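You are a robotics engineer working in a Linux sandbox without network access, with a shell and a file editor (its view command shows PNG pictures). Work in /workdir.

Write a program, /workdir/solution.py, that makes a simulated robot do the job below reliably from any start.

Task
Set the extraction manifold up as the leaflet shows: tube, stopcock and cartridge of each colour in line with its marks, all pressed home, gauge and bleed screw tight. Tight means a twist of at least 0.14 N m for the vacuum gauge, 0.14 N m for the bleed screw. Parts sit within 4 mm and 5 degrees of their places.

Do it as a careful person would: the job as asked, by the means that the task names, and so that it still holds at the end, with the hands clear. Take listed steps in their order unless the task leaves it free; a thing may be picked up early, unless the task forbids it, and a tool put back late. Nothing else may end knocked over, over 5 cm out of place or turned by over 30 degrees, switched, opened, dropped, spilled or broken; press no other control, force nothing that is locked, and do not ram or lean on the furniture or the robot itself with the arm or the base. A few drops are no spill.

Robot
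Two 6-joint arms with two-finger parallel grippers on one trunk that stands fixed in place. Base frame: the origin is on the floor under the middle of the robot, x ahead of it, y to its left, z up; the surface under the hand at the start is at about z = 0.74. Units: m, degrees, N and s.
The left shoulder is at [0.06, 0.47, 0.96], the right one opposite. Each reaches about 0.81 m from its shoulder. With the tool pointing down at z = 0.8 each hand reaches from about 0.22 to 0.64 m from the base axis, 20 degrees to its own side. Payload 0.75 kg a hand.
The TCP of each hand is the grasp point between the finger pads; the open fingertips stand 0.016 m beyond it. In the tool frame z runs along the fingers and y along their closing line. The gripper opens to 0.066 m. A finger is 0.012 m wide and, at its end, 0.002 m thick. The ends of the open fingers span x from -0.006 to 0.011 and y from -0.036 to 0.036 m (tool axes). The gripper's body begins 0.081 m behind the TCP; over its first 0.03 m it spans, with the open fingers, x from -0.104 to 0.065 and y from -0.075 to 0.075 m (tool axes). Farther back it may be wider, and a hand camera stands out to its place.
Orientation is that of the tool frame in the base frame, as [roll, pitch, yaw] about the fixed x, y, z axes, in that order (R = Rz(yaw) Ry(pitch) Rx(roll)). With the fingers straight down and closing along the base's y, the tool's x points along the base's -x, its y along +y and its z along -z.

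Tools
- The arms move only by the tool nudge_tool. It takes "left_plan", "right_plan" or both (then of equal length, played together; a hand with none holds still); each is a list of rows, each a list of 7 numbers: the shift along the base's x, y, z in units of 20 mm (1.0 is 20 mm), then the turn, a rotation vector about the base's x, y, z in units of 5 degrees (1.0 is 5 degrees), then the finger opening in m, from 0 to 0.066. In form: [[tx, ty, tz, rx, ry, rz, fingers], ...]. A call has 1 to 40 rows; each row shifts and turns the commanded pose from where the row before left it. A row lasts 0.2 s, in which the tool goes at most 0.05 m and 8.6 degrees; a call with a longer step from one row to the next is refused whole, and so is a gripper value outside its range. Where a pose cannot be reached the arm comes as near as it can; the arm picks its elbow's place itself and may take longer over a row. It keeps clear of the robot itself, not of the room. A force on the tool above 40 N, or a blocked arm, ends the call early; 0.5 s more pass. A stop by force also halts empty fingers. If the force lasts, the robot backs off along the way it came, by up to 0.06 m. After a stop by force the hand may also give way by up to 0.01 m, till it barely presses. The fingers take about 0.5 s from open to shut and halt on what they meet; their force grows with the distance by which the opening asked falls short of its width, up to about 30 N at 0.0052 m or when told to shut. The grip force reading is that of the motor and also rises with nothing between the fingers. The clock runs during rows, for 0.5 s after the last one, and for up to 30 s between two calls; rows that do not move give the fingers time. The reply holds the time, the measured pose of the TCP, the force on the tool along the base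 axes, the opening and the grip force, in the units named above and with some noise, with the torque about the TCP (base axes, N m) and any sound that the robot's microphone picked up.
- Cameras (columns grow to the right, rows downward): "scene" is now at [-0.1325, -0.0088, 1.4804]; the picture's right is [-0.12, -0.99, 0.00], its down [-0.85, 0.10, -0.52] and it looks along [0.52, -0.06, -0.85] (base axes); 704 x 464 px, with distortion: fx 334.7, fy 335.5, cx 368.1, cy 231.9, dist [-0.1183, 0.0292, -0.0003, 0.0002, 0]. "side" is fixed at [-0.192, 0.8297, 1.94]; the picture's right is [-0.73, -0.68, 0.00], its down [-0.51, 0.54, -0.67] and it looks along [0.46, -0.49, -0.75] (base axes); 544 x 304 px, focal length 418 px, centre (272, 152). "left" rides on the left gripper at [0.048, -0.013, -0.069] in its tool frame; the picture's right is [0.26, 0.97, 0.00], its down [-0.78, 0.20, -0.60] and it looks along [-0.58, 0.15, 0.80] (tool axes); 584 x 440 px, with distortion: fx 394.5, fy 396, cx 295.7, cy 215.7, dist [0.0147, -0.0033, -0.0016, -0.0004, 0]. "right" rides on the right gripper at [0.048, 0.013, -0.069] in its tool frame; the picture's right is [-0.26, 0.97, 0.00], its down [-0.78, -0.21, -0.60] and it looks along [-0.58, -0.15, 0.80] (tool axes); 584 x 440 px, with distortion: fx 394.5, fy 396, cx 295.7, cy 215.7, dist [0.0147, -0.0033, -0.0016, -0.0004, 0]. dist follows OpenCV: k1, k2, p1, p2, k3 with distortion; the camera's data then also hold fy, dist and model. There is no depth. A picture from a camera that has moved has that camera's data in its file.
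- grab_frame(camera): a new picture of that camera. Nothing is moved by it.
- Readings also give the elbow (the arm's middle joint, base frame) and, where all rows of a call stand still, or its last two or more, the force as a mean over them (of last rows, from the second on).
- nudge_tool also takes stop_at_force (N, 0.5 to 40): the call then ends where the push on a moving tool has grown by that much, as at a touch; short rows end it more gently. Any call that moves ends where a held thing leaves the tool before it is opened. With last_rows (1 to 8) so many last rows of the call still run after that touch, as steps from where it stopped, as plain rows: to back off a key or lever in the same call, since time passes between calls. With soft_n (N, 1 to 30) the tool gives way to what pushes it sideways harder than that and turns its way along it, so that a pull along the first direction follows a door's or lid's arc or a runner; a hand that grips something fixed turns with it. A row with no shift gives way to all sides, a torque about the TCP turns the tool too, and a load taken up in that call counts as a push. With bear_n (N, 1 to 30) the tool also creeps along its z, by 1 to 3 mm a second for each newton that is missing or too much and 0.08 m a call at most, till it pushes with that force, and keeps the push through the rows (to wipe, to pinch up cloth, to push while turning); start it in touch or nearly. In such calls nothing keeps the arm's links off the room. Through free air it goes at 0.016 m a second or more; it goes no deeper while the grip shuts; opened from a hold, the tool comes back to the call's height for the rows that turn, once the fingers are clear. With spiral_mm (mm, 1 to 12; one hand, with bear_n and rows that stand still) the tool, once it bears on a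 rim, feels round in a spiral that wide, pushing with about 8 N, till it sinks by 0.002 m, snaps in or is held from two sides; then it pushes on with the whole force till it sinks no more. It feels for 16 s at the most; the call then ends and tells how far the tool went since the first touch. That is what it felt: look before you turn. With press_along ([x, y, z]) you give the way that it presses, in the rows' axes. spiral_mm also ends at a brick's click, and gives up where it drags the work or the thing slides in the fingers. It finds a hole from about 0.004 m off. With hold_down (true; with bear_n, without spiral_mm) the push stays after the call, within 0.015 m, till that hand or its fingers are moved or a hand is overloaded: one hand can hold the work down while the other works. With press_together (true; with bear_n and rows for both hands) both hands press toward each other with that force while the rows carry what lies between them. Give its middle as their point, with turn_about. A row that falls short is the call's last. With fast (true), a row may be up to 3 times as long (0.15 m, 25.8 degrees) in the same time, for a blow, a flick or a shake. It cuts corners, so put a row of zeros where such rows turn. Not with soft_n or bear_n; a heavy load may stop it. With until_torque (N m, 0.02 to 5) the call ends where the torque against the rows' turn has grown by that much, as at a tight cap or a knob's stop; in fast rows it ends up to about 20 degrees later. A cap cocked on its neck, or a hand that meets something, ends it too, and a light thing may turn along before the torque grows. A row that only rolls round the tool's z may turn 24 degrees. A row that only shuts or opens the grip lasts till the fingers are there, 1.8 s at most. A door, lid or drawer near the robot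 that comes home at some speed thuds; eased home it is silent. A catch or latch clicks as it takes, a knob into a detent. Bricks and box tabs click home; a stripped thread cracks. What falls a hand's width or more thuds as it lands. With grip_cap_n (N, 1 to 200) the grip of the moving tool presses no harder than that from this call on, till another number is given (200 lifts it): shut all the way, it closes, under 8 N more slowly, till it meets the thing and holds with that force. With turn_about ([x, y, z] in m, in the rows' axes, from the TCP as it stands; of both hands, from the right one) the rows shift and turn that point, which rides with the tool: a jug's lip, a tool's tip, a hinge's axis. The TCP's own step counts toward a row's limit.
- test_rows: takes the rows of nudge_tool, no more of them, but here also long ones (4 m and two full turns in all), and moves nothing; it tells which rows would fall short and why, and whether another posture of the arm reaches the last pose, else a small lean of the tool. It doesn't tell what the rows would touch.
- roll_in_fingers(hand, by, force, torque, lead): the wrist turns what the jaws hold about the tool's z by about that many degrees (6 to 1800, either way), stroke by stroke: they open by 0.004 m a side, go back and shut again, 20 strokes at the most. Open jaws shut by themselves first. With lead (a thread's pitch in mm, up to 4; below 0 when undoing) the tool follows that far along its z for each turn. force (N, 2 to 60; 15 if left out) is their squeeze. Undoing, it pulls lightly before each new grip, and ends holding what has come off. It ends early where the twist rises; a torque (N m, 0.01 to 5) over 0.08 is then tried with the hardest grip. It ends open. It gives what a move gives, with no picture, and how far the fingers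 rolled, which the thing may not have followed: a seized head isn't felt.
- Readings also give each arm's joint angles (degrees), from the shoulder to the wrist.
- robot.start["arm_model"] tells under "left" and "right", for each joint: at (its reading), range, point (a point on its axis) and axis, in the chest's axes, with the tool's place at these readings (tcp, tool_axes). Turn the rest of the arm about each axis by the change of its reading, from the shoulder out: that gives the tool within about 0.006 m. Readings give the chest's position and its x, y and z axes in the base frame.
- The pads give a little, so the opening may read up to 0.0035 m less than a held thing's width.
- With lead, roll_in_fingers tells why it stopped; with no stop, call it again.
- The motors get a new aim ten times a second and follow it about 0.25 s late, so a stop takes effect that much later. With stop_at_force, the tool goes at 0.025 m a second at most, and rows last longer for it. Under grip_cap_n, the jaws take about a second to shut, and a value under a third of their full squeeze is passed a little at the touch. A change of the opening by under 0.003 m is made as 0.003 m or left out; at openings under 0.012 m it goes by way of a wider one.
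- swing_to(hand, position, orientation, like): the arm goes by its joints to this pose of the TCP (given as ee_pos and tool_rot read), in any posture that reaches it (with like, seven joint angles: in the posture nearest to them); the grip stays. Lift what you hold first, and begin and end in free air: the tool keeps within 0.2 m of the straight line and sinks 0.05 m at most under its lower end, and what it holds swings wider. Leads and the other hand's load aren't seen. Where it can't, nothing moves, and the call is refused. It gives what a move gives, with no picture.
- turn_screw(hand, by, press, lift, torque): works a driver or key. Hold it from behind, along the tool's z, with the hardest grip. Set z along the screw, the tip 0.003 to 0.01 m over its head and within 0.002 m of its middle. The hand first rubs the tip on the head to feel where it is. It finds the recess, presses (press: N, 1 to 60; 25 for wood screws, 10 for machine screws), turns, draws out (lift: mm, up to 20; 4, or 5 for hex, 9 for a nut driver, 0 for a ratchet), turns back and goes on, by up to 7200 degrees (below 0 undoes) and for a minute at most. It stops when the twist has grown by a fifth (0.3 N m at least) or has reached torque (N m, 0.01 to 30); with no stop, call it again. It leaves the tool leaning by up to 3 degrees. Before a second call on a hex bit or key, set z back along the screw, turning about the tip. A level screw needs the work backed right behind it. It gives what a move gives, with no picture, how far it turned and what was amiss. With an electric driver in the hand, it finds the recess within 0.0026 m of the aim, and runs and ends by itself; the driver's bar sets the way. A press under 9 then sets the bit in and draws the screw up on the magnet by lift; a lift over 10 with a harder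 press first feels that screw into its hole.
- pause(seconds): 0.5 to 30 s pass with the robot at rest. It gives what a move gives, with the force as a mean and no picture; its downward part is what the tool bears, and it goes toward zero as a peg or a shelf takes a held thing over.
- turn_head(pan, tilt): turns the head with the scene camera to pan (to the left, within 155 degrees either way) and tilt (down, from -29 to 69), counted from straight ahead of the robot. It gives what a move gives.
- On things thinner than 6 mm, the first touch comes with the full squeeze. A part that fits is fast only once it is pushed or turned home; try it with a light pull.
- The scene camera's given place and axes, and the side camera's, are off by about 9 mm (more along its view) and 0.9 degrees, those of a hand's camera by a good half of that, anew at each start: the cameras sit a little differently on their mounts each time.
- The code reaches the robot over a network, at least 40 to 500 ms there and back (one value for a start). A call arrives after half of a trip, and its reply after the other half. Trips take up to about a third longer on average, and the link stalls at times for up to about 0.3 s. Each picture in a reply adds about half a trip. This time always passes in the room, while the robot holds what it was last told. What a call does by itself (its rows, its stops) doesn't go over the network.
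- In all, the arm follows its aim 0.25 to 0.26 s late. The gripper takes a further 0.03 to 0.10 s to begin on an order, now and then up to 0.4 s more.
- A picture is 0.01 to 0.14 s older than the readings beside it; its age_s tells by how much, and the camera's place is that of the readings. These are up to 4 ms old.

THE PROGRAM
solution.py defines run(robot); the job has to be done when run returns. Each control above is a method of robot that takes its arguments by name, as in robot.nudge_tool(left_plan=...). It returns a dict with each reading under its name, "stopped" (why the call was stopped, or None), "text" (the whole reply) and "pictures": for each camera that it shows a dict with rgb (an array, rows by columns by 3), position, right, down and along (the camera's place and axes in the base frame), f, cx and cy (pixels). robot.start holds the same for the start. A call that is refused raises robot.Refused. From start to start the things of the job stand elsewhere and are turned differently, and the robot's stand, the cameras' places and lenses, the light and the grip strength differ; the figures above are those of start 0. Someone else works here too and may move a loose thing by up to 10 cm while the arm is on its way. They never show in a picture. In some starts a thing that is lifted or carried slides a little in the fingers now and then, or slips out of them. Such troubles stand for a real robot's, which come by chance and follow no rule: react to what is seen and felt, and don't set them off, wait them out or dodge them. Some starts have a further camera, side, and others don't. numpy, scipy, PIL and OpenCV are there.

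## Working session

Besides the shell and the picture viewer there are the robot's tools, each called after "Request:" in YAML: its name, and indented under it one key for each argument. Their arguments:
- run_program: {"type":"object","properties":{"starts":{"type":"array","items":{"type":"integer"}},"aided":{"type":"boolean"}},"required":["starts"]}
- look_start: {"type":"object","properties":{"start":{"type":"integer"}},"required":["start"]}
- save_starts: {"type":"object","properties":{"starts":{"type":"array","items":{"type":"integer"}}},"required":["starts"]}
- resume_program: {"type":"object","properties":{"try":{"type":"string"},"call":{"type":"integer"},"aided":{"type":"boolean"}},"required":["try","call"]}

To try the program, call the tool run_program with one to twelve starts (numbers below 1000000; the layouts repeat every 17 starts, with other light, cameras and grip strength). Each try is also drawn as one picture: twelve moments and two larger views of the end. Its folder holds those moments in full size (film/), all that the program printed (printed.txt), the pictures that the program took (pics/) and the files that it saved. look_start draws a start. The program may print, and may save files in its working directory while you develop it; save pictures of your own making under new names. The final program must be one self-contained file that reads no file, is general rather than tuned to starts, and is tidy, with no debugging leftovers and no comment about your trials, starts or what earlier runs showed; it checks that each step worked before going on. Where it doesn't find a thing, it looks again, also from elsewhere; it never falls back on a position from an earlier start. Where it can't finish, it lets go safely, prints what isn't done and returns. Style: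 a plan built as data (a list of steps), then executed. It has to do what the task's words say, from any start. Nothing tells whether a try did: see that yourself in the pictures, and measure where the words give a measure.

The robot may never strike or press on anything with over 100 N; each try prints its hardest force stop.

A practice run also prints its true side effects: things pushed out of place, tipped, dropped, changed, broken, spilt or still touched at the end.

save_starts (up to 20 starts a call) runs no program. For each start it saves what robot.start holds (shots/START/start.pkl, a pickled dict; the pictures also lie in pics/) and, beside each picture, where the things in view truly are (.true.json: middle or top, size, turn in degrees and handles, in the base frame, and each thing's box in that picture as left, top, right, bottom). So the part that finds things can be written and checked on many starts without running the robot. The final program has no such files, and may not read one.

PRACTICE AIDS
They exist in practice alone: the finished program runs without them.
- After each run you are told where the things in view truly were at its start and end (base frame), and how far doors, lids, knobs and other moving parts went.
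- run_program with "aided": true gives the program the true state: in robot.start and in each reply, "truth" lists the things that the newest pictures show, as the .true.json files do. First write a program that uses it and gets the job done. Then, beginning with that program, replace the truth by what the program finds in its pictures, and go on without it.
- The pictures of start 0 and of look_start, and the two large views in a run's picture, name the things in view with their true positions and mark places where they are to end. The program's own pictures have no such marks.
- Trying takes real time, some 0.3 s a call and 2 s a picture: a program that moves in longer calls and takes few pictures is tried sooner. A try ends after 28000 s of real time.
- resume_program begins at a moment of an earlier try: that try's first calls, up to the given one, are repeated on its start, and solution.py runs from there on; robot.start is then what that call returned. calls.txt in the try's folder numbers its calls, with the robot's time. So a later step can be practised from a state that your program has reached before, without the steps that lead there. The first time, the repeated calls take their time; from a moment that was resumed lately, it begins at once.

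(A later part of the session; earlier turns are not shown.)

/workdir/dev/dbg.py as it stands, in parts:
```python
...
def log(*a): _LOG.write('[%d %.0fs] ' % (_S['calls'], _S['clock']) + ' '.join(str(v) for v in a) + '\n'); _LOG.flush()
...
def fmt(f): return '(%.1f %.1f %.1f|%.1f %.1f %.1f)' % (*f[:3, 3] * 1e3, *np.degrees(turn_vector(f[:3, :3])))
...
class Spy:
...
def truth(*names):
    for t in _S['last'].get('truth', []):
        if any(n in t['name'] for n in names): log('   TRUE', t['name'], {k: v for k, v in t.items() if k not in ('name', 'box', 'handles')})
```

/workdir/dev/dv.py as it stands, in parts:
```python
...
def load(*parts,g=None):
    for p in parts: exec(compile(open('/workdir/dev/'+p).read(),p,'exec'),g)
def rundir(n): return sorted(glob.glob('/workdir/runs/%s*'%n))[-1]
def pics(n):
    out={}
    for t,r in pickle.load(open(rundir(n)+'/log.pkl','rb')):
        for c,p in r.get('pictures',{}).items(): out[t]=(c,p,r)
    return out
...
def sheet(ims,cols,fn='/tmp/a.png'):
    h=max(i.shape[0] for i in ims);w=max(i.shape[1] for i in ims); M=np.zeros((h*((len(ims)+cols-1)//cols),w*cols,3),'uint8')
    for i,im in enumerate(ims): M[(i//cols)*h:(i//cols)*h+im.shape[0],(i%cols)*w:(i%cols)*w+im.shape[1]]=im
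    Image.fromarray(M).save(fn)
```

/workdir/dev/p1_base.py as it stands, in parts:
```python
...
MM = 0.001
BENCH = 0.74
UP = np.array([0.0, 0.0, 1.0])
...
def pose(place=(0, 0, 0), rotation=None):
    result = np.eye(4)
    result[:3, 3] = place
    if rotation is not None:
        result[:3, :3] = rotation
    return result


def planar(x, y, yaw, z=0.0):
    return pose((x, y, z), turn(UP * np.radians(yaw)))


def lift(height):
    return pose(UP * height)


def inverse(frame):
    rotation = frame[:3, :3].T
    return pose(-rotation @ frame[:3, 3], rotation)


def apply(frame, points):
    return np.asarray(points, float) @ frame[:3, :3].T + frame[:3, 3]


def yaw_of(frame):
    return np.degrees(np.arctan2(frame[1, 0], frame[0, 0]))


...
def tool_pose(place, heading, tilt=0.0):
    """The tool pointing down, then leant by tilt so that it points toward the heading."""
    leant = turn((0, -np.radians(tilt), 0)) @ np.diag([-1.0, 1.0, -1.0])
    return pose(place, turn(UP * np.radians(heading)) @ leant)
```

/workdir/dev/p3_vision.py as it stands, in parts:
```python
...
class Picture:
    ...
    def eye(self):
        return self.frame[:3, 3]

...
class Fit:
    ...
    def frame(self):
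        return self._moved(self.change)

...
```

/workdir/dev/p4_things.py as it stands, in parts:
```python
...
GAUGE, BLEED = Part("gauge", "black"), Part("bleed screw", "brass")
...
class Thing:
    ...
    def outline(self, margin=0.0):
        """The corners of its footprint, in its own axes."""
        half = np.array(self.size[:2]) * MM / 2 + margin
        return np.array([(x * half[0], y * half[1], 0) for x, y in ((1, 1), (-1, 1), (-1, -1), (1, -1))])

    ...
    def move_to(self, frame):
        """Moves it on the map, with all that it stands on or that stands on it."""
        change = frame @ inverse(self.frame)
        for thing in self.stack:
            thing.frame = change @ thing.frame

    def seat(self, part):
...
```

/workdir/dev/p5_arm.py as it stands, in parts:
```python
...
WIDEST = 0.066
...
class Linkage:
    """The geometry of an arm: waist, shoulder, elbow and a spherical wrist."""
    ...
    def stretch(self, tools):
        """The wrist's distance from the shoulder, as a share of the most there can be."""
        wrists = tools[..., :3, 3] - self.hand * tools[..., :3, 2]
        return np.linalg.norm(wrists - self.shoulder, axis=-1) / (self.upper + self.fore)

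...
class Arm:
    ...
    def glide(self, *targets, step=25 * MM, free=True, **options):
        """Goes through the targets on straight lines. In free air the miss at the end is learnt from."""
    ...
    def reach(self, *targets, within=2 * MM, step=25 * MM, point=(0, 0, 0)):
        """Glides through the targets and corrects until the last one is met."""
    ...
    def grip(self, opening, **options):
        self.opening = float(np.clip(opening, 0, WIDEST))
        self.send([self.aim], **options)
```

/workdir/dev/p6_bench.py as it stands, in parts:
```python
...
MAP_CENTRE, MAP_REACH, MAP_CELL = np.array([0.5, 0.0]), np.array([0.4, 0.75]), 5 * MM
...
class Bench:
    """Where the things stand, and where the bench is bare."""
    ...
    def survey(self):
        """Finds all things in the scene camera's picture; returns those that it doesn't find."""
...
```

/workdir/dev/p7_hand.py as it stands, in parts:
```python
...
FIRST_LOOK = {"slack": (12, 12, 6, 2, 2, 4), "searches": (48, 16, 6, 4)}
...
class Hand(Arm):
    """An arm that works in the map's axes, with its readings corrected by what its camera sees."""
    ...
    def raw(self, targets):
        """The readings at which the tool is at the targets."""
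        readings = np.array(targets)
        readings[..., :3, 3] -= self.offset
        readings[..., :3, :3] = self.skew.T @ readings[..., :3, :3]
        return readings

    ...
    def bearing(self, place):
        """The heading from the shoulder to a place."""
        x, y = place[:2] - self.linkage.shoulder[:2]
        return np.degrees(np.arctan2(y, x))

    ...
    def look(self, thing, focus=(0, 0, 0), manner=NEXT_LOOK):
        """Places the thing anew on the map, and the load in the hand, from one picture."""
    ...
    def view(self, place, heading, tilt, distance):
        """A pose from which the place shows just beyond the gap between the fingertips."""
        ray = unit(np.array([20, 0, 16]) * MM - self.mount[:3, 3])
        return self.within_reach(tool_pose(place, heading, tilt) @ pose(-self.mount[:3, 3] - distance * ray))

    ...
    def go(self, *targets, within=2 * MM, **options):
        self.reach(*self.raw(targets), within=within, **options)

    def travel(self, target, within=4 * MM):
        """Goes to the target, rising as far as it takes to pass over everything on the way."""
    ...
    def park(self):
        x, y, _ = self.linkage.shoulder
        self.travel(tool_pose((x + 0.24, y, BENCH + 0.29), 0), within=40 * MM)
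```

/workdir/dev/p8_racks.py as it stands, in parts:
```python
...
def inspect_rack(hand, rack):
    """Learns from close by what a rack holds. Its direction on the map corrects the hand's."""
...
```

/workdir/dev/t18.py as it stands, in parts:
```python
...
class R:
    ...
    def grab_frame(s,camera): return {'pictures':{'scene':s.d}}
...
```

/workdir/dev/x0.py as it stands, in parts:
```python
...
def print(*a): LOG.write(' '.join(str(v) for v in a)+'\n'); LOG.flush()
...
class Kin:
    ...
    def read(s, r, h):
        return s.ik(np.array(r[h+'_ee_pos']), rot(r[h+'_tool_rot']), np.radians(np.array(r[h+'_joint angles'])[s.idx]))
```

```bash
cd /workdir; grep -n "bear_n" runs/014_start0/log.txt | cut -c100-700; tail -6 runs/014_start0/log.txt | cut -c1-200; ls runs/014_start0/*.jpg | tail -3; cd dev; cat mont.py | head -20
```

```text
0.6 z806.2 stopped in row 10 (right hand): the force on the tool passed its limit at 40 N (the readings are from after the stop); the commanded pose is now the measured one heard: snap stops so far: 1, the hardest at 40 N stopped in row 10 (right hand): the force on the tool passed its limit at 40 N (the readings are from after the stop); the commanded pose is now the measured one
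.9  0.5  4. ] w10.6 z806.0 stopped in row 3 (right hand): it sank and bears again, or is held from two sides; the commanded pose is now the measured one the right tool went since the first touch: [0.0046, 0.0006, -0.0148] heard: snap stops so far: 1, the hardest at 40 N stopped in row 3 (right hand): it sank and bears again, or is held from two sides; the commanded pose is now the measured one
w10.6 z805.3  heard: snap stops so far: 1, the hardest at 40 N
[79 113s]     nudge r 8 send<glide<reach<go  F [-0.3  0.7 -6.4] w23.6 z853.7  stops so far: 1, the hardest at 40 N
[79 113s]       miss [-1.8  0.6 -2.6] [-0.   0.5 -0. ] sag [ 0.04 -1.58 -0.19  0.2   0.33  0.11] play [0.14 0.82 0.43 0.09 0.27 0.16]
[80 113s]    fit p33 find<look<run s0.63 w0.62 d3.95 n11 ch [1.8 0.2 0.2] [-0.  0. -0.]
[80 113s]    fit p33 find<look<run s0.82 w0.40 d2.66 n54 ch [-1.2  6.6  0.3] [-0.2  0.4 -2.8]
[80 113s]    fit p33 find<look<run s0.24 w0.09 d3.75 n34 ch [ 1.2 -4.8  0.9] [-0.2 -0.1  0.1]
[80 113s]    fit p33 find<look<run s0.25 w0.18 d2.93 n48 ch [-2.   5.8  0.8] [-0.2 -0.2 -1.4]
runs/014_start0/p031.jpg
runs/014_start0/p032.jpg
runs/014_start0/p033.jpg
import sys,pickle,glob
from PIL import Image,ImageDraw
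run=sorted(glob.glob('/workdir/runs/%s*'%sys.argv[1]))[-1]; sc=float(sys.argv[2]); cols=int(sys.argv[3]); sel=sys.argv[4:]
log=pickle.load(open(run+'/log.pkl','rb')); ims=[]
for tag,r in log:
    for c,p in r.get('pictures',{}).items():
        if sel and tag not in sel: continue
        im=Image.fromarray(p['rgb']); im=im.rotate(180) if c in('left','right') else im
        im=im.resize((int(im.width*sc),int(im.height*sc)),Image.LANCZOS); ImageDraw.Draw(im).text((4,4),tag,fill='yellow'); ims.append(im)
w=max(i.width for i in ims);h=max(i.height for i in ims)
M=Image.new('RGB',(w*cols,h*((len(ims)+cols-1)//cols)))
for i,im in enumerate(ims): M.paste(im,((i%cols)*w,(i//cols)*h))
M.save('/tmp/a.png'); print(len(ims),M.size)
```

```bash
cd /workdir/dev; cat > m.py <<'P'
# m.py run cols scale n n n ... : montage of overlay pictures -> /tmp/a.png
from dv import *
d=rundir(sys.argv[1]); sc=float(sys.argv[3])
sheet([cv2.resize(cv2.imread(d+'/p%03d.jpg'%int(n))[...,::-1],None,fx=sc,fy=sc,interpolation=cv2.INTER_AREA) for n in sys.argv[4:]],int(sys.argv[2]))
P
grep "fit p" ../runs/014_start0/log.txt | sed -n '/p22 /,$p' | cut -c1-150; python m.py 014 3 0.9 24 26 28 31 32 33
```

```text
[52 75s]    fit p22 regard_load<look<run s0.14 w0.08 d1.93 n33 ch [-0.4  1.3  1.1] [ 0.1  0.1 -0. ]
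[52 75s]    fit p22 find<look<run s0.80 w0.37 d0.37 n439 ch [-2.1  3.   1.4] [-0.  -1.  -0.4]
[55 79s]    fit p23 find<look<run s0.90 w0.68 d0.33 n460 ch [-2.3  1.1 -1.7] [-0.3  1.   0.3]
[58 84s]    fit p24 find<look<take<run s0.97 w0.96 d0.52 n265 ch [-1.1 -2.5  0.8] [-0.   0.7 -0.4]
[60 86s]    fit p25 find<look<take<run s0.97 w0.97 d0.34 n294 ch [-0.1 -0.7  0.2] [0.1 0.  0. ]
[62 88s]    fit p26 find<look<take<run s0.95 w0.92 d0.37 n292 ch [-0.3 -0.3  0.1] [ 0.3 -0.2 -0. ]
[64 90s]    fit p27 regard_load<look<take<run s0.74 w0.65 d1.70 n49 ch [-0.4  0.1 -0.1] [ 0.  -0.4  0.2]
[64 90s]    fit p27 find<look<take<run s0.96 w0.94 d0.48 n218 ch [-0.  -0.1 -0.2] [ 0.2 -0.2  0. ]
[67 97s]    fit p28 regard_load<look<run s0.62 w0.45 d1.73 n47 ch [-0.   0.1 -0.1] [ 0.4 -0.2  0.1]
[67 97s]    fit p28 find<look<run s0.96 w0.92 d0.44 n367 ch [ 1.3  0.4 -0.4] [-0.6 -0.2  0.1]
[69 99s]    fit p29 regard_load<look<run s0.61 w0.45 d1.72 n48 ch [ 0.  -0.  -0.1] [ 0.2 -0.  -0. ]
[69 99s]    fit p29 find<look<run s0.96 w0.95 d0.28 n367 ch [-0.7 -0.5 -0.3] [ 0.3 -0.   0. ]
[73 103s]    fit p30 regard_load<look<run s0.59 w0.41 d1.74 n48 ch [-0.  -0.1 -0.1] [ 0.   0.1 -0. ]
[73 103s]    fit p30 find<look<run s0.83 w0.38 d0.42 n200 ch [0.3 0.1 0.2] [0.1 0.1 0.1]
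[75 105s]    fit p31 regard_load<look<run s0.64 w0.58 d2.44 n19 ch [ 0.  -0.1 -0.1] [ 0.   0.  -0.1]
[75 105s]    fit p31 find<look<run s0.67 w0.28 d3.13 n47 ch [ 1.2 -2.6  0.1] [-0.   0.  -0.3]
[75 105s]    fit p31 find<look<run s0.68 w0.60 d1.41 n50 ch [-3.3  2.4 -2. ] [-0.  -0.2  0.1]
[75 105s]    fit p31 find<look<run s0.10 w0.02 d6.51 n30 ch [-0.1 -7.8 -0.3] [ 0.  -0.1  0.1]
[75 105s]    fit p31 find<look<run s0.29 w0.15 d2.50 n49 ch [-4.5 -1.1  0.7] [-0.  -0.1  0.4]
[77 108s]    fit p32 regard_load<look<run s0.26 w0.12 d1.96 n23 ch [-0.1  1.1  1. ] [ 0.1 -0.  -0. ]
[77 108s]    fit p32 find<look<run s0.00 w0.00 d6.37 n2 ch [-0.  0.  0.] [-0. -0. -0.]
[77 108s]    fit p32 find<look<run s0.83 w0.83 d2.10 n33 ch [-1.6 -2.8 -1.2] [ 0.1  0.5 -0.1]
[77 108s]    fit p32 find<look<run s0.17 w0.03 d6.17 n40 ch [6.9 4.5 0.2] [-0.   0.1  0.1]
[77 108s]    fit p32 find<look<run s0.18 w0.03 d6.12 n37 ch [-0.1  4.7 -0.2] [-0.1 -0.1 -0.5]
[80 113s]    fit p33 find<look<run s0.63 w0.62 d3.95 n11 ch [1.8 0.2 0.2] [-0.  0. -0.]
[80 113s]    fit p33 find<look<run s0.82 w0.40 d2.66 n54 ch [-1.2  6.6  0.3] [-0.2  0.4 -2.8]
[80 113s]    fit p33 find<look<run s0.24 w0.09 d3.75 n34 ch [ 1.2 -4.8  0.9] [-0.2 -0.1  0.1]
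[80 113s]    fit p33 find<look<run s0.25 w0.18 d2.93 n48 ch [-2.   5.8  0.8] [-0.2 -0.2 -1.4]
```

View /tmp/a.png

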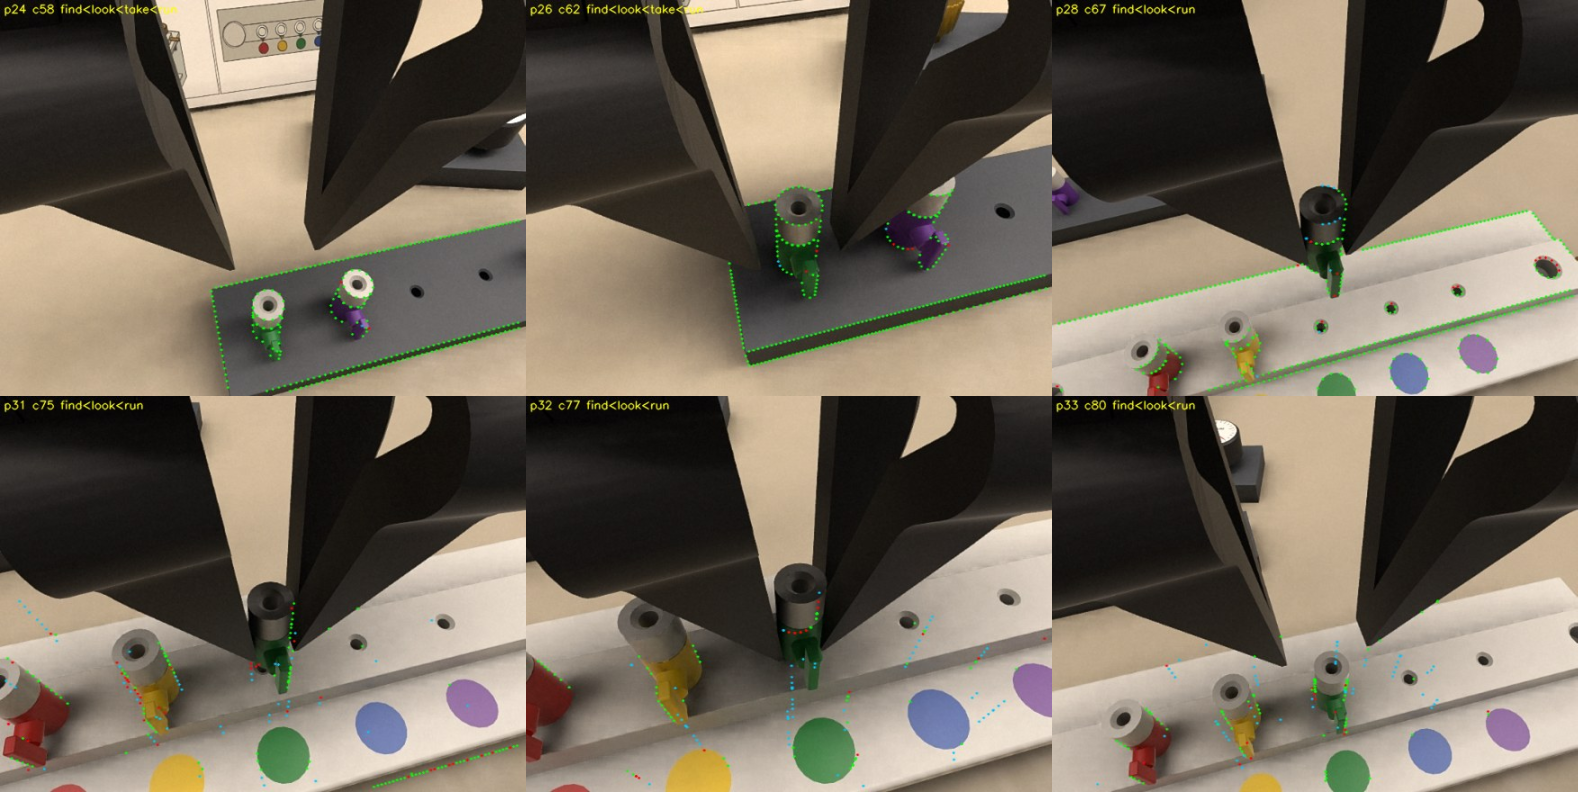

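```bash
cd /workdir/dev; cat t18.py t19.py | cut -c1-220; python - <<'P'
from dv import *
load('p1_base.py','p5_arm.py',g=globals())
f=planar(.4,.1,33,.74)
for k in range(36):
    n=f@planar(1e-3,0,0.1); f=(n@inverse(f))@f
    if k%7==0: print(k,np.abs(f[:3,:3]@f[:3,:3].T-np.eye(3)).max())
st=pickle.load(open('/workdir/shots/13/start.pkl','rb')); lk=Linkage(st,'right'); print(lk.shoulder,lk.upper,lk.fore,lk.hand,np.degrees(lk.limits))
for z in (.775,.82,.86,.88,.95,1.0):
    print(z,[max(r for r in np.arange(.3,1,.005) if lk.stretch(tool_pose(lk.shoulder*(1,1,0)+(r,0,z),0,t))<.975).round(3) for t in (0,10,20,30,40,50,60)])
P
```

```text
from dv import *
load('p1_base.py','p2_solids.py','p3_vision.py','p4_things.py','p6_bench.py',g=globals())
TR=pickle.load(open('/tmp/TR.pkl','rb'))
class R:
    def __init__(s,d): s.d=d
    def grab_frame(s,camera): return {'pictures':{'scene':s.d}}
def drawmap(b,sc=1.3):
    im=cv2.resize(np.dstack([b.bare*110+40]*3).astype('uint8'),None,fx=sc,fy=sc,interpolation=cv2.INTER_NEAREST)
    for t,c in zip(b.things,[(0,255,0),(255,255,255),(255,0,255),(255,0,0),(255,255,0),(0,0,255),(0,255,255),(0,0,0)]):
        p=(apply(t.frame,t.outline())[:,:2]-MAP_CENTRE+MAP_REACH)/MAP_CELL*sc; cv2.polylines(im,[(p[:,::-1]*16).astype('i')],True,c,1,cv2.LINE_AA,4)
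    return np.ascontiguousarray(im[::-1,::-1])
if __name__=='__main__':
  ims=[]
  for s in range(9):
    b=Bench(R(pics('009_start%d'%s)['scene'][1])); t0=time.time(); m=b.survey()
    o=['%.2f'%t.score for t in b.things]
    for th,n in((b.tank,'manifold tank'),(b.carrier,'tube carrier'),(b.lid,'manifold lid')):
        t=TR[s][n]; o.append('(%.0f %.0f %.0f)'%(*(th.frame[:2,3]-t['centre'][:2])*1e3,(yaw_of(th.frame)-t['yaw']+90)%180-90 if th is b.tank else wrap(yaw_of(th.frame)-t['yaw'])))
    print(s,'%.1fs'%(time.time()-t0),[t.name for t in m],*o); ims.append(drawmap(b))
  sheet(ims,3)
from dv import *
load('p1_base.py','p2_solids.py','p3_vision.py','p4_things.py','p5_arm.py','p6_bench.py',g=globals())
TR=pickle.load(open('/tmp/TR.pkl','rb'))
ORD={'tube':['yellow','blue','purple','red','green'],'cartridge':['blue','red','green','purple','yellow'],'stopcock':['green','purple','red','yellow','blue']}
def trueframe(s,name):
    T=TR[s]
    if name in('tank','carrier','lid'):
        t=T[{'tank':'manifold tank','carrier':'tube carrier','lid':'manifold lid'}[name]]; return planar(*t['centre'][:2],t['yaw'],BENCH)
    k=name.split()[0]
    if k=='screw':
        if 'vacuum gauge' not in T or 'bleed screw' not in T: return None
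        a,b=[np.array(T[n]['centre'][:2]) for n in('bleed screw','vacuum gauge')]; d=b-a
        return planar(*(a+b)/2,np.degrees(np.arctan2(d[1],d[0])),BENCH)
    kind={'tube':'collection tube'}.get(k,k)
    ps=[(i,T[c+' '+kind]['centre'][:2]) for i,c in enumerate(ORD[k]) if c+' '+kind in T]
    A=np.array([[1,i-2] for i,_ in ps]); c,d=np.linalg.lstsq(A,np.array([p for _,p in ps]),rcond=None)[0]
    return planar(*c,np.degrees(np.arctan2(d[1],d[0])),BENCH)
def mkthing(name):
    k=name.split()[0]
    return make_lid() if k=='lid' else make_carrier() if k=='carrier' else make_tank() if k=='tank' else make_rack(k,ORD.get(k))
def reading(r,h): return pose(r[h+'_ee_pos'],Rotation.from_euler('xyz',r[h+'_tool_rot'],degrees=True).as_matrix())
if __name__=='__main__':
  ims=[];out=[]
  for s in range(9,17):
    L=pickle.load(open(rundir('010_start%d'%s)+'/log.pkl','rb')); M=dict(L)['map']
    for tag,r in L:
        for t in r.get('truth',[]): TR[s].setdefault(t['name'],t)
    for tag,r in L[2:]:
        h,d=list(r['pictures'].items())[0]; name=tag.rstrip('01'); tool=reading(r,h); f0=trueframe(s,name)
        pic=Picture(d,tool@M['mount'][h][0],M['mount'][h][1]); th=mkthing(name)
        if f0 is None: print(s,tag,'no truth'); continue
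        f=Fit(pic,th.model,[(fingers(0.066),tool)],f0,(12,12,12,4,4,4),searches=(48,16,6,4))
        tt=f0@inverse(f.frame)@tool; rv=np.degrees(turn_vector(tt[:3,:3]@tool[:3,:3].T))
        print(s,h[0],'%-15s'%tag,'s%.2f w%.2f'%(f.support,f.weakest),'dp',((tt-tool)[:3,3]*1e3).round(1),'rot base',rv.round(1),'tool',(tool[:3,:3].T@rv).round(1),'map',((M['frames'][name]-f0)[:2,3]*1e3).round(0), 'hd %.
        out.append((s,h,tag,tool,tt,f.weakest))
        if s==12: ims.append(overlay(pic,[f],tag=tag))
  sheet(ims[:6],3); pickle.dump(out,open('/tmp/err.pkl','wb')); pickle.dump(TR,open('/tmp/TR.pkl','wb'))
0 4.440892098500626e-16
7 8.268941087408166e-13
14 1.8137671364826247e-09
21 3.977756697803869e-06
28 0.00876201841579971
35 420138910.9724389
[ 0.06 -0.47  0.96] 0.30580892727322395 0.3000637432280015 0.19971372010956084 [[-175.  175.]
 [-104.   70.]
 [   2.  178.]
 [-175.  175.]
 [-105.  126.]
 [-175.  175.]]
0.775 [np.float64(0.59), np.float64(0.625), np.float64(0.655), np.float64(0.69), np.float64(0.715), np.float64(0.74), np.float64(0.755)]
0.82 [np.float64(0.585), np.float64(0.62), np.float64(0.655), np.float64(0.685), np.float64(0.715), np.float64(0.74), np.float64(0.76)]
0.86 [np.float64(0.58), np.float64(0.615), np.float64(0.65), np.float64(0.685), np.float64(0.715), np.float64(0.74), np.float64(0.76)]
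0.88 [np.float64(0.575), np.float64(0.61), np.float64(0.645), np.float64(0.68), np.float64(0.71), np.float64(0.74), np.float64(0.76)]
0.95 [np.float64(0.555), np.float64(0.595), np.float64(0.63), np.float64(0.665), np.float64(0.7), np.float64(0.73), np.float64(0.755)]
1.0 [np.float64(0.535), np.float64(0.575), np.float64(0.61), np.float64(0.65), np.float64(0.685), np.float64(0.715), np.float64(0.745)]
```

```bash
cd /workdir/dev; python - <<'P'
s=open('p4_things.py').read()
s=s.replace("""            thing.frame = change @ thing.frame
""","""            moved = change @ thing.frame
            thing.frame = planar(*moved[:2, 3], yaw_of(moved), thing.frame[2, 3])
""")
open('p4_things.py','w').write(s)
P
cat > t29.py <<'P'
from dv import *
load('p1_base.py','p2_solids.py','p3_vision.py','p4_things.py','p6_bench.py',g=globals())
from t18 import R
out={}; ims=[]
for s in range(17):
    b=Bench(R(pics(('009' if s<9 else '010')+'_start%d'%s)['scene'][1])); b.survey()
    out[s]=(b.bare,[t.frame for t in b.things])
    sc=1.3; im=cv2.resize(np.dstack([b.bare*110+40]*3).astype('uint8'),None,fx=sc,fy=sc,interpolation=cv2.INTER_NEAREST)
    f=lambda p:((np.array(p)[...,:2]-MAP_CENTRE+MAP_REACH)/MAP_CELL*sc*16)[...,::-1].astype('i')
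    for t,c in zip(b.things,[(0,255,0),(255,255,255),(255,0,255),(255,0,0),(255,255,0),(0,0,255),(0,255,255),(0,0,0)]):
        cv2.polylines(im,[f(apply(t.frame,t.outline()))],True,c,1,cv2.LINE_AA,4)
        if t in(b.carrier,b.lid): cv2.line(im,*[tuple(map(int,f(apply(t.frame,p)))) for p in((-.068,-.02,0),(0,-.02,0))],(255,60,60),2,cv2.LINE_AA,4)
    for y in(.47,-.47): cv2.circle(im,tuple(map(int,f((.06,y)))),int(.57/MAP_CELL*sc*16),(90,90,200),1,cv2.LINE_AA,4)
    im=np.ascontiguousarray(im[::-1,::-1]); cv2.putText(im,str(s),(4,16),0,.6,(255,255,0)); ims.append(im)
pickle.dump(out,open('maps.pkl','wb')); sheet(ims,4)
P
python t29.py
```

```text
(no output)
```

View /tmp/a.png

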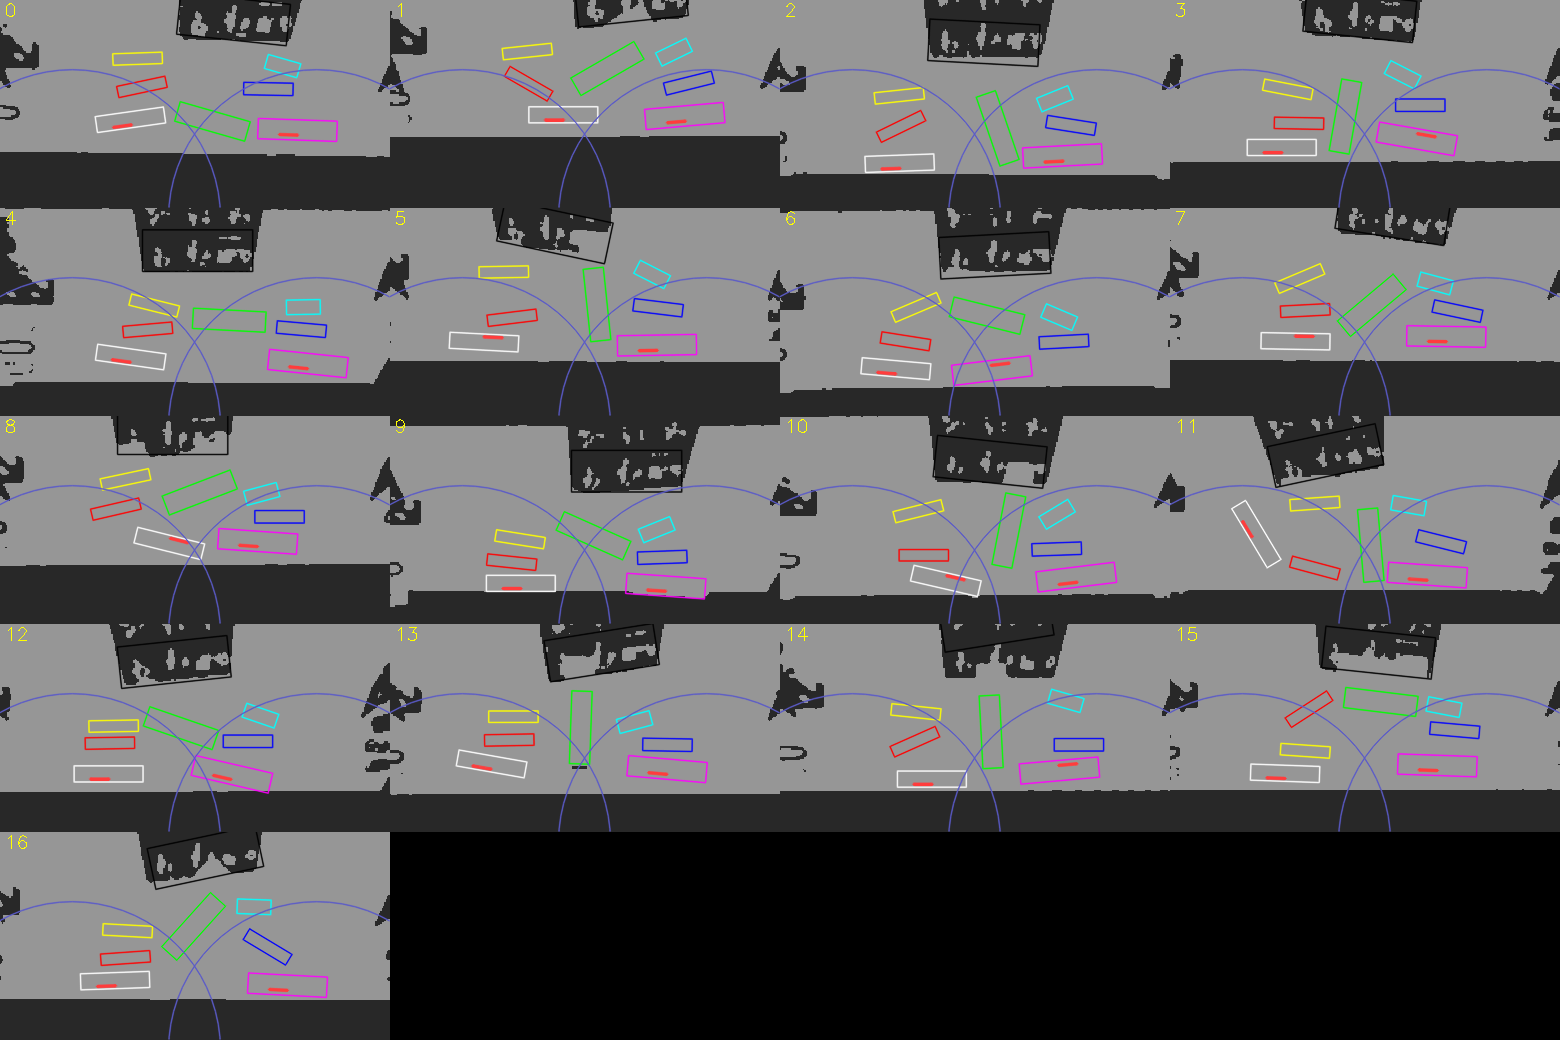

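```bash
cd /workdir/dev
cat > e11.py <<'E'
def held(point, heading, tilt): return tool_pose(np.array(point)*MM,heading,tilt)@pose(-np.array([2.5,0,6])*MM)
def run(robot):
    robot=Spy(robot); b=Bench(robot); H={h:Hand(robot,h,b) for h in('left','right')}; L,R=H['left'],H['right']
    for h,s in(('left',1),('right',-1)): H[h].reach(tool_pose((0.3,0.47*s,1.03),0),within=0.03)
    robot.turn_head(pan=0,tilt=45); b.survey()
    rack=[r for r in b.racks if r.frame[1,3]<0 and GAUGE not in r.holds][0]; rack=inspect_rack(R,rack); hand=R; t=b.tank
    for point,hd,tilt,moves in(((137,0,86),90,25,((0.06,0,0),(0,0,15),(-0.06,0,-15))),((100,-36,86),180,25,((0.06,0,0),(0,0,15),(-0.06,0,-15))),((0,-36,86),180,30,((0.06,0,0),(0,0,25),(-0.06,0,-25)))):
        log('=====',point); g=held(point,hd,tilt); focus=np.array(point)*MM
        hand.opening=WIDEST; hand.travel(hand.view(t.frame[:3,3]+UP*0.05,hand.bearing(t.frame[:3,3]),30,0.3)); hand.look(t,focus,FIRST_LOOK); truth('tank'); log(fmt(t.frame))
        hand.opening=0.03; hand.travel(t.frame@lift(0.05)@g)
        for up in(0.02,0):
            try: hand.look(t,focus)
            except Lost: log('lost')
            hand.go(t.frame@lift(up)@g,step=10*MM)
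        hand.grip(0)
        for dx,dy,dyaw in moves:
            f=planar(t.frame[0,3]+dx,t.frame[1,3]+dy,yaw_of(t.frame)+dyaw,BENCH); t.frame=f
            hand.glide(hand.raw(f@lift(0.002)@g),free=False,step=10*MM); robot.grab_frame(camera='scene'); truth('tank'); log('want',fmt(f))
        hand.grip(0.03); hand.go(lift(0.05)@hand.tool,within=0.01); robot.grab_frame(camera='scene'); truth('tank')
    R.park()
E
LIB="p1_base.py p2_solids.py p3_vision.py p4_things.py p5_arm.py p6_bench.py p7_hand.py p8_racks.py"; ./mk.sh $LIB dbg.py e11.py
```

```text
(no output)
```

Request:
run_program:
  starts: [0]
  aided: true

```text
start 0: the program ran to its end; ended at 98 s after 58 calls; force stops 0; side effects: none; picture: runs/015_start0/film.png
truly, at the start (base frame, m): manifold tank middle [0.427, -0.066, 0.787], turned -105.0 degrees; tube carrier middle [0.434, 0.249, 0.782], turned -80.0 degrees; manifold lid middle [0.406, -0.397, 0.765], turned -91.0 degrees; red collection tube middle [0.573, 0.169, 0.781], turned -76.0 degrees; yellow collection tube middle [0.547, 0.277, 0.781], turned -76.0 degrees; green collection tube middle [0.582, 0.133, 0.781], turned -76.0 degrees; blue collection tube middle [0.556, 0.241, 0.781], turned -76.0 degrees; purple collection tube middle [0.565, 0.205, 0.781], turned -76.0 degrees; red stopcock middle [0.56, -0.278, 0.766], turned -90.0 degrees; red cartridge middle [0.666, 0.257, 0.781], turned -86.0 degrees; yellow stopcock middle [0.561, -0.315, 0.766], turned -90.0 degrees; yellow cartridge middle [0.673, 0.146, 0.781], turned -86.0 degrees; green stopcock middle [0.56, -0.204, 0.766], turned -90.0 degrees; green cartridge middle [0.668, 0.22, 0.781], turned -86.0 degrees; blue stopcock middle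 [0.561, -0.352, 0.766], turned -90.0 degrees; blue cartridge middle [0.664, 0.293, 0.781], turned -86.0 degrees
truly, at the end (base frame, m): manifold tank middle [0.458, -0.092, 0.787], turned -110.0 degrees; tube carrier middle [0.434, 0.249, 0.782], turned -80.0 degrees; manifold lid middle [0.406, -0.397, 0.765], turned -91.0 degrees; red collection tube middle [0.573, 0.169, 0.781], turned -76.0 degrees; yellow collection tube middle [0.547, 0.277, 0.781], turned -76.0 degrees; green collection tube middle [0.582, 0.133, 0.781], turned -76.0 degrees; blue collection tube middle [0.556, 0.241, 0.781], turned -76.0 degrees; purple collection tube middle [0.565, 0.205, 0.781], turned -76.0 degrees; red stopcock middle [0.56, -0.278, 0.766], turned -90.0 degrees; red cartridge middle [0.666, 0.257, 0.781], turned -86.0 degrees; yellow stopcock middle [0.561, -0.315, 0.766], turned -90.0 degrees; yellow cartridge middle [0.673, 0.146, 0.781], turned -86.0 degrees; green stopcock middle [0.56, -0.204, 0.766], turned -90.0 degrees; green cartridge middle [0.668, 0.22, 0.781], turned -86.0 degrees; blue stopcock middle [0.561, -0.352, 0.766], turned -90.0 degrees; blue cartridge middle [0.664, 0.293, 0.781], turned -86.0 degrees
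```

```bash
cd /workdir; sed -n '/=====/,$p' runs/015_start0/log.txt | cut -c1-150 | grep -v "miss" | sed "s/'size': [^]]*\], //" | head -90
```

```text
[6 14s] ===== (137, 0, 86)
[7 19s]     nudge r 18 send<glide<reach<go  F [ 6.6  7.3 -1. ] w66.0 z940.8 
[8 19s]    fit p4 find<look<run s0.65 w0.28 d1.01 n404 ch [-8.3 -4.7 -1.3] [ 2.2  1.2 -1.5]
[8 19s]    TRUE manifold tank {'centre': [0.427, -0.066, 0.787], 'yaw': -105.0, 'tilt': 0, 'foot_top_z': [0.74, 0.835]}
[8 19s] (425.5 -64.9 740.0|-0.0 -0.0 -106.5)
[9 24s]     nudge r 20 send<glide<reach<go  F [-0.1  2.   2.8] w30.0 z880.8 
[10 24s]    fit p5 find<look<run s0.86 w0.69 d3.55 n72 ch [-2.8  0.  -0.3] [-0.1 -0.2  1.1]
[10 24s]    fit p5 find<look<run s0.07 w0.01 d7.21 n244 ch [8.6 5.8 1.7] [-0.4 -0.9  4.5]
[10 24s]    fit p5 find<look<run s0.07 w0.01 d6.59 n246 ch [-2.6  5.1  1.9] [-0.2 -0.8  3.5]
[10 24s]    fit p5 find<look<run s0.04 w0.02 d5.10 n236 ch [4.1 1.2 1.2] [ 0.6  0.  -0. ]
[10 24s] lost
[11 27s]     nudge r 6 send<glide<reach<go  F [-1.6 -1.3  3.3] w30.0 z848.0 
[12 27s]    fit p6 find<look<run s0.51 w0.14 d2.71 n113 ch [-3.6  1.7  0.3] [-0.2 -0.1  1.1]
[12 27s]    fit p6 find<look<run s0.07 w0.04 d3.07 n287 ch [8.7 6.4 2. ] [ 0.4  0.7 -2.1]
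[12 27s]    fit p6 find<look<run s0.07 w0.03 d3.20 n249 ch [-0.7 -0.2 -0.2] [-0.5  0.2 -0.9]
[12 27s]    fit p6 find<look<run s0.09 w0.00 d5.70 n216 ch [-1.   5.4  0.5] [-0. -0.  0.]
[12 27s] lost
[13 29s]     nudge r 4 send<glide<reach<go  F [2.1 2.3 3.6] w30.0 z828.8 
[14 30s]     nudge r 1 send<grip<run  F [-0.2 -0.1  3.9] w6.0 z828.8 
[15 33s]     nudge r 9 send<glide<run  F [-15.2 -10.1   4.2] w7.2 z828.9 
[16 33s]    TRUE manifold tank {'centre': [0.46, -0.068, 0.788], 'yaw': -98.0, 'tilt': 0, 'foot_top_z': [0.74, 0.835]}
[16 33s] want (485.5 -64.9 740.0|-0.0 -0.0 -106.5)
[17 36s]     nudge r 9 send<glide<run  F [-12.5  -7.3   6.3] w5.8 z829.3 
[18 36s]    TRUE manifold tank {'centre': [0.48, -0.073, 0.788], 'yaw': -90.0, 'tilt': 0, 'foot_top_z': [0.74, 0.835]}
[18 36s] want (485.5 -64.9 740.0|-0.0 -0.0 -91.5)
[19 39s]     nudge r 12 send<glide<run  F [10.9  5.4 -6.2] w6.0 z828.6 
[20 39s]    TRUE manifold tank {'centre': [0.435, -0.077, 0.788], 'yaw': -108.0, 'tilt': 0, 'foot_top_z': [0.74, 0.835]}
[20 39s] want (425.5 -64.9 740.0|-0.0 -0.0 -106.5)
[21 40s]     nudge r 1 send<grip<run  F [ 4.2  3.3 -4.8] w29.8 z828.3 
[22 42s]     nudge r 5 send<glide<reach<go  F [ 0.5  0.1 -6.1] w29.8 z874.9 
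[23 42s]    TRUE manifold tank {'centre': [0.435, -0.077, 0.787], 'yaw': -108.0, 'tilt': 0, 'foot_top_z': [0.74, 0.835]}
[23 42s] ===== (100, -36, 86)
[24 47s]     nudge r 21 send<glide<reach<go  F [ 4.7  7.  -0.7] w66.0 z941.3 
[25 47s]    fit p7 find<look<run s0.67 w0.31 d1.10 n349 ch [ 7.2  5.7 -0.1] [-0.2  0.  -2.7]
[25 47s]    TRUE manifold tank {'centre': [0.435, -0.077, 0.787], 'yaw': -108.0, 'tilt': 0, 'foot_top_z': [0.74, 0.835]}
[25 47s] (433.3 -76.7 740.0|-0.0 -0.0 -109.2)
[26 51s]     nudge r 11 send<glide<reach<go  F [1.6 1.4 4.5] w29.8 z880.1 
[27 51s]    fit p8 find<look<run s0.69 w0.50 d0.51 n318 ch [-0.2  1.1  2.9] [-0.   0.1 -0.5]
[28 53s]     nudge r 5 send<glide<reach<go  F [1.5 1.2 4.3] w29.8 z853.1 
[29 53s]    fit p9 find<look<run s0.63 w0.37 d0.44 n348 ch [-0.3  0.5  0.1] [-0.1 -0.3 -0.3]
[30 55s]     nudge r 5 send<glide<reach<go  F [ 0.7 -0.7  4.6] w29.8 z831.7 
[31 56s]     nudge r 1 send<grip<run  F [2.9 0.5 8.9] w5.8 z831.4 
[32 58s]     nudge r 8 send<glide<run  F [-16.5  -5.6   3.7] w6.0 z829.5 
[33 58s]    TRUE manifold tank {'centre': [0.481, -0.071, 0.788], 'yaw': -105.0, 'tilt': 0, 'foot_top_z': [0.74, 0.835]}
[33 58s] want (496.2 -77.6 740.0|-0.0 -0.0 -110.0)
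[34 61s]     nudge r 9 send<glide<run  F [-8.1 -1.6  0.1] w6.0 z828.7 
[35 61s]    TRUE manifold tank {'centre': [0.497, -0.081, 0.787], 'yaw': -97.0, 'tilt': 0, 'foot_top_z': [0.74, 0.835]}
[35 61s] want (496.2 -77.6 740.0|-0.0 -0.0 -95.0)
[36 64s]     nudge r 11 send<glide<run  F [13.8  5.2 -4.6] w6.0 z830.0 
[37 64s]    TRUE manifold tank {'centre': [0.446, -0.087, 0.788], 'yaw': -112.0, 'tilt': 1, 'foot_top_z': [0.74, 0.836]}
[37 64s] want (436.2 -77.6 740.0|-0.0 -0.0 -110.0)
[38 65s]     nudge r 1 send<grip<run  F [ 7.1  4.5 -5.7] w30.0 z831.6 
[39 67s]     nudge r 5 send<glide<reach<go  F [-1.1 -0.2 -5.8] w30.0 z877.7 
[40 67s]    TRUE manifold tank {'centre': [0.446, -0.087, 0.787], 'yaw': -112.0, 'tilt': 0, 'foot_top_z': [0.74, 0.835]}
[40 67s] ===== (0, -36, 86)
[41 70s]     nudge r 11 send<glide<reach<go  F [ 7.2  7.3 -0.1] w66.0 z944.9 
[42 70s]    fit p10 find<look<run s0.68 w0.36 d0.88 n332 ch [ 3.2 11.6 -2.8] [ 0.4  0.1 -3.4]
[42 70s]    TRUE manifold tank {'centre': [0.446, -0.087, 0.787], 'yaw': -112.0, 'tilt': 0, 'foot_top_z': [0.74, 0.835]}
[42 70s] (444.4 -86.5 740.0|-0.0 -0.0 -113.4)
[43 74s]     nudge r 12 send<glide<reach<go  F [1.3 1.2 4. ] w30.0 z877.0 
[44 74s]    fit p11 find<look<run s0.69 w0.46 d2.09 n236 ch [-2.3 -1.3  4. ] [-0.1 -0.  -0.5]
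[45 76s]     nudge r 5 send<glide<reach<go  F [1.3 0.6 3.9] w30.0 z851.6 
[46 76s]    fit p12 find<look<run s0.65 w0.46 d2.26 n267 ch [-0.6  0.1  0.4] [-0.  -0.2 -0.1]
[47 78s]     nudge r 4 send<glide<reach<go  F [-0.6  0.1  3.5] w30.0 z831.2 
[48 79s]     nudge r 1 send<grip<run  F [ 1.2 -1.3  6.9] w5.8 z831.1 
[49 81s]     nudge r 8 send<glide<run  F [-16.5  -8.    1.2] w5.8 z830.8 
[50 81s]    TRUE manifold tank {'centre': [0.496, -0.081, 0.788], 'yaw': -112.0, 'tilt': 0, 'foot_top_z': [0.74, 0.835]}
[50 81s] want (504.4 -83.7 740.0|-0.0 -0.0 -114.0)
[51 85s]     nudge r 14 send<glide<run  F [-12.2  -6.6  -1.1] w8.6 z832.0 
[52 85s]    TRUE manifold tank {'centre': [0.502, -0.093, 0.789], 'yaw': -101.0, 'tilt': 2, 'foot_top_z': [0.74, 0.837]}
[52 85s] want (504.4 -83.7 740.0|0.0 0.0 -89.0)
[53 88s]     nudge r 13 send<glide<run  F [13.8  4.9 -2.7] w6.0 z831.6 
[54 88s]    TRUE manifold tank {'centre': [0.457, -0.092, 0.789], 'yaw': -110.0, 'tilt': 2, 'foot_top_z': [0.74, 0.837]}
[54 88s] want (444.4 -83.7 740.0|-0.0 -0.0 -114.0)
[55 90s]     nudge r 1 send<grip<run  F [ 8.8  6.3 -3.8] w30.0 z830.4 
[56 92s]     nudge r 5 send<glide<reach<go  F [ 0.8 -0.9 -5.9] w29.8 z874.9 
[57 92s]    TRUE manifold tank {'centre': [0.458, -0.092, 0.787], 'yaw': -110.0, 'tilt': 0, 'foot_top_z': [0.74, 0.835]}
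[58 98s]     nudge r 28 send<glide<reach<go  F [8.3 2.  1.1] w29.8 z1035.7 
```

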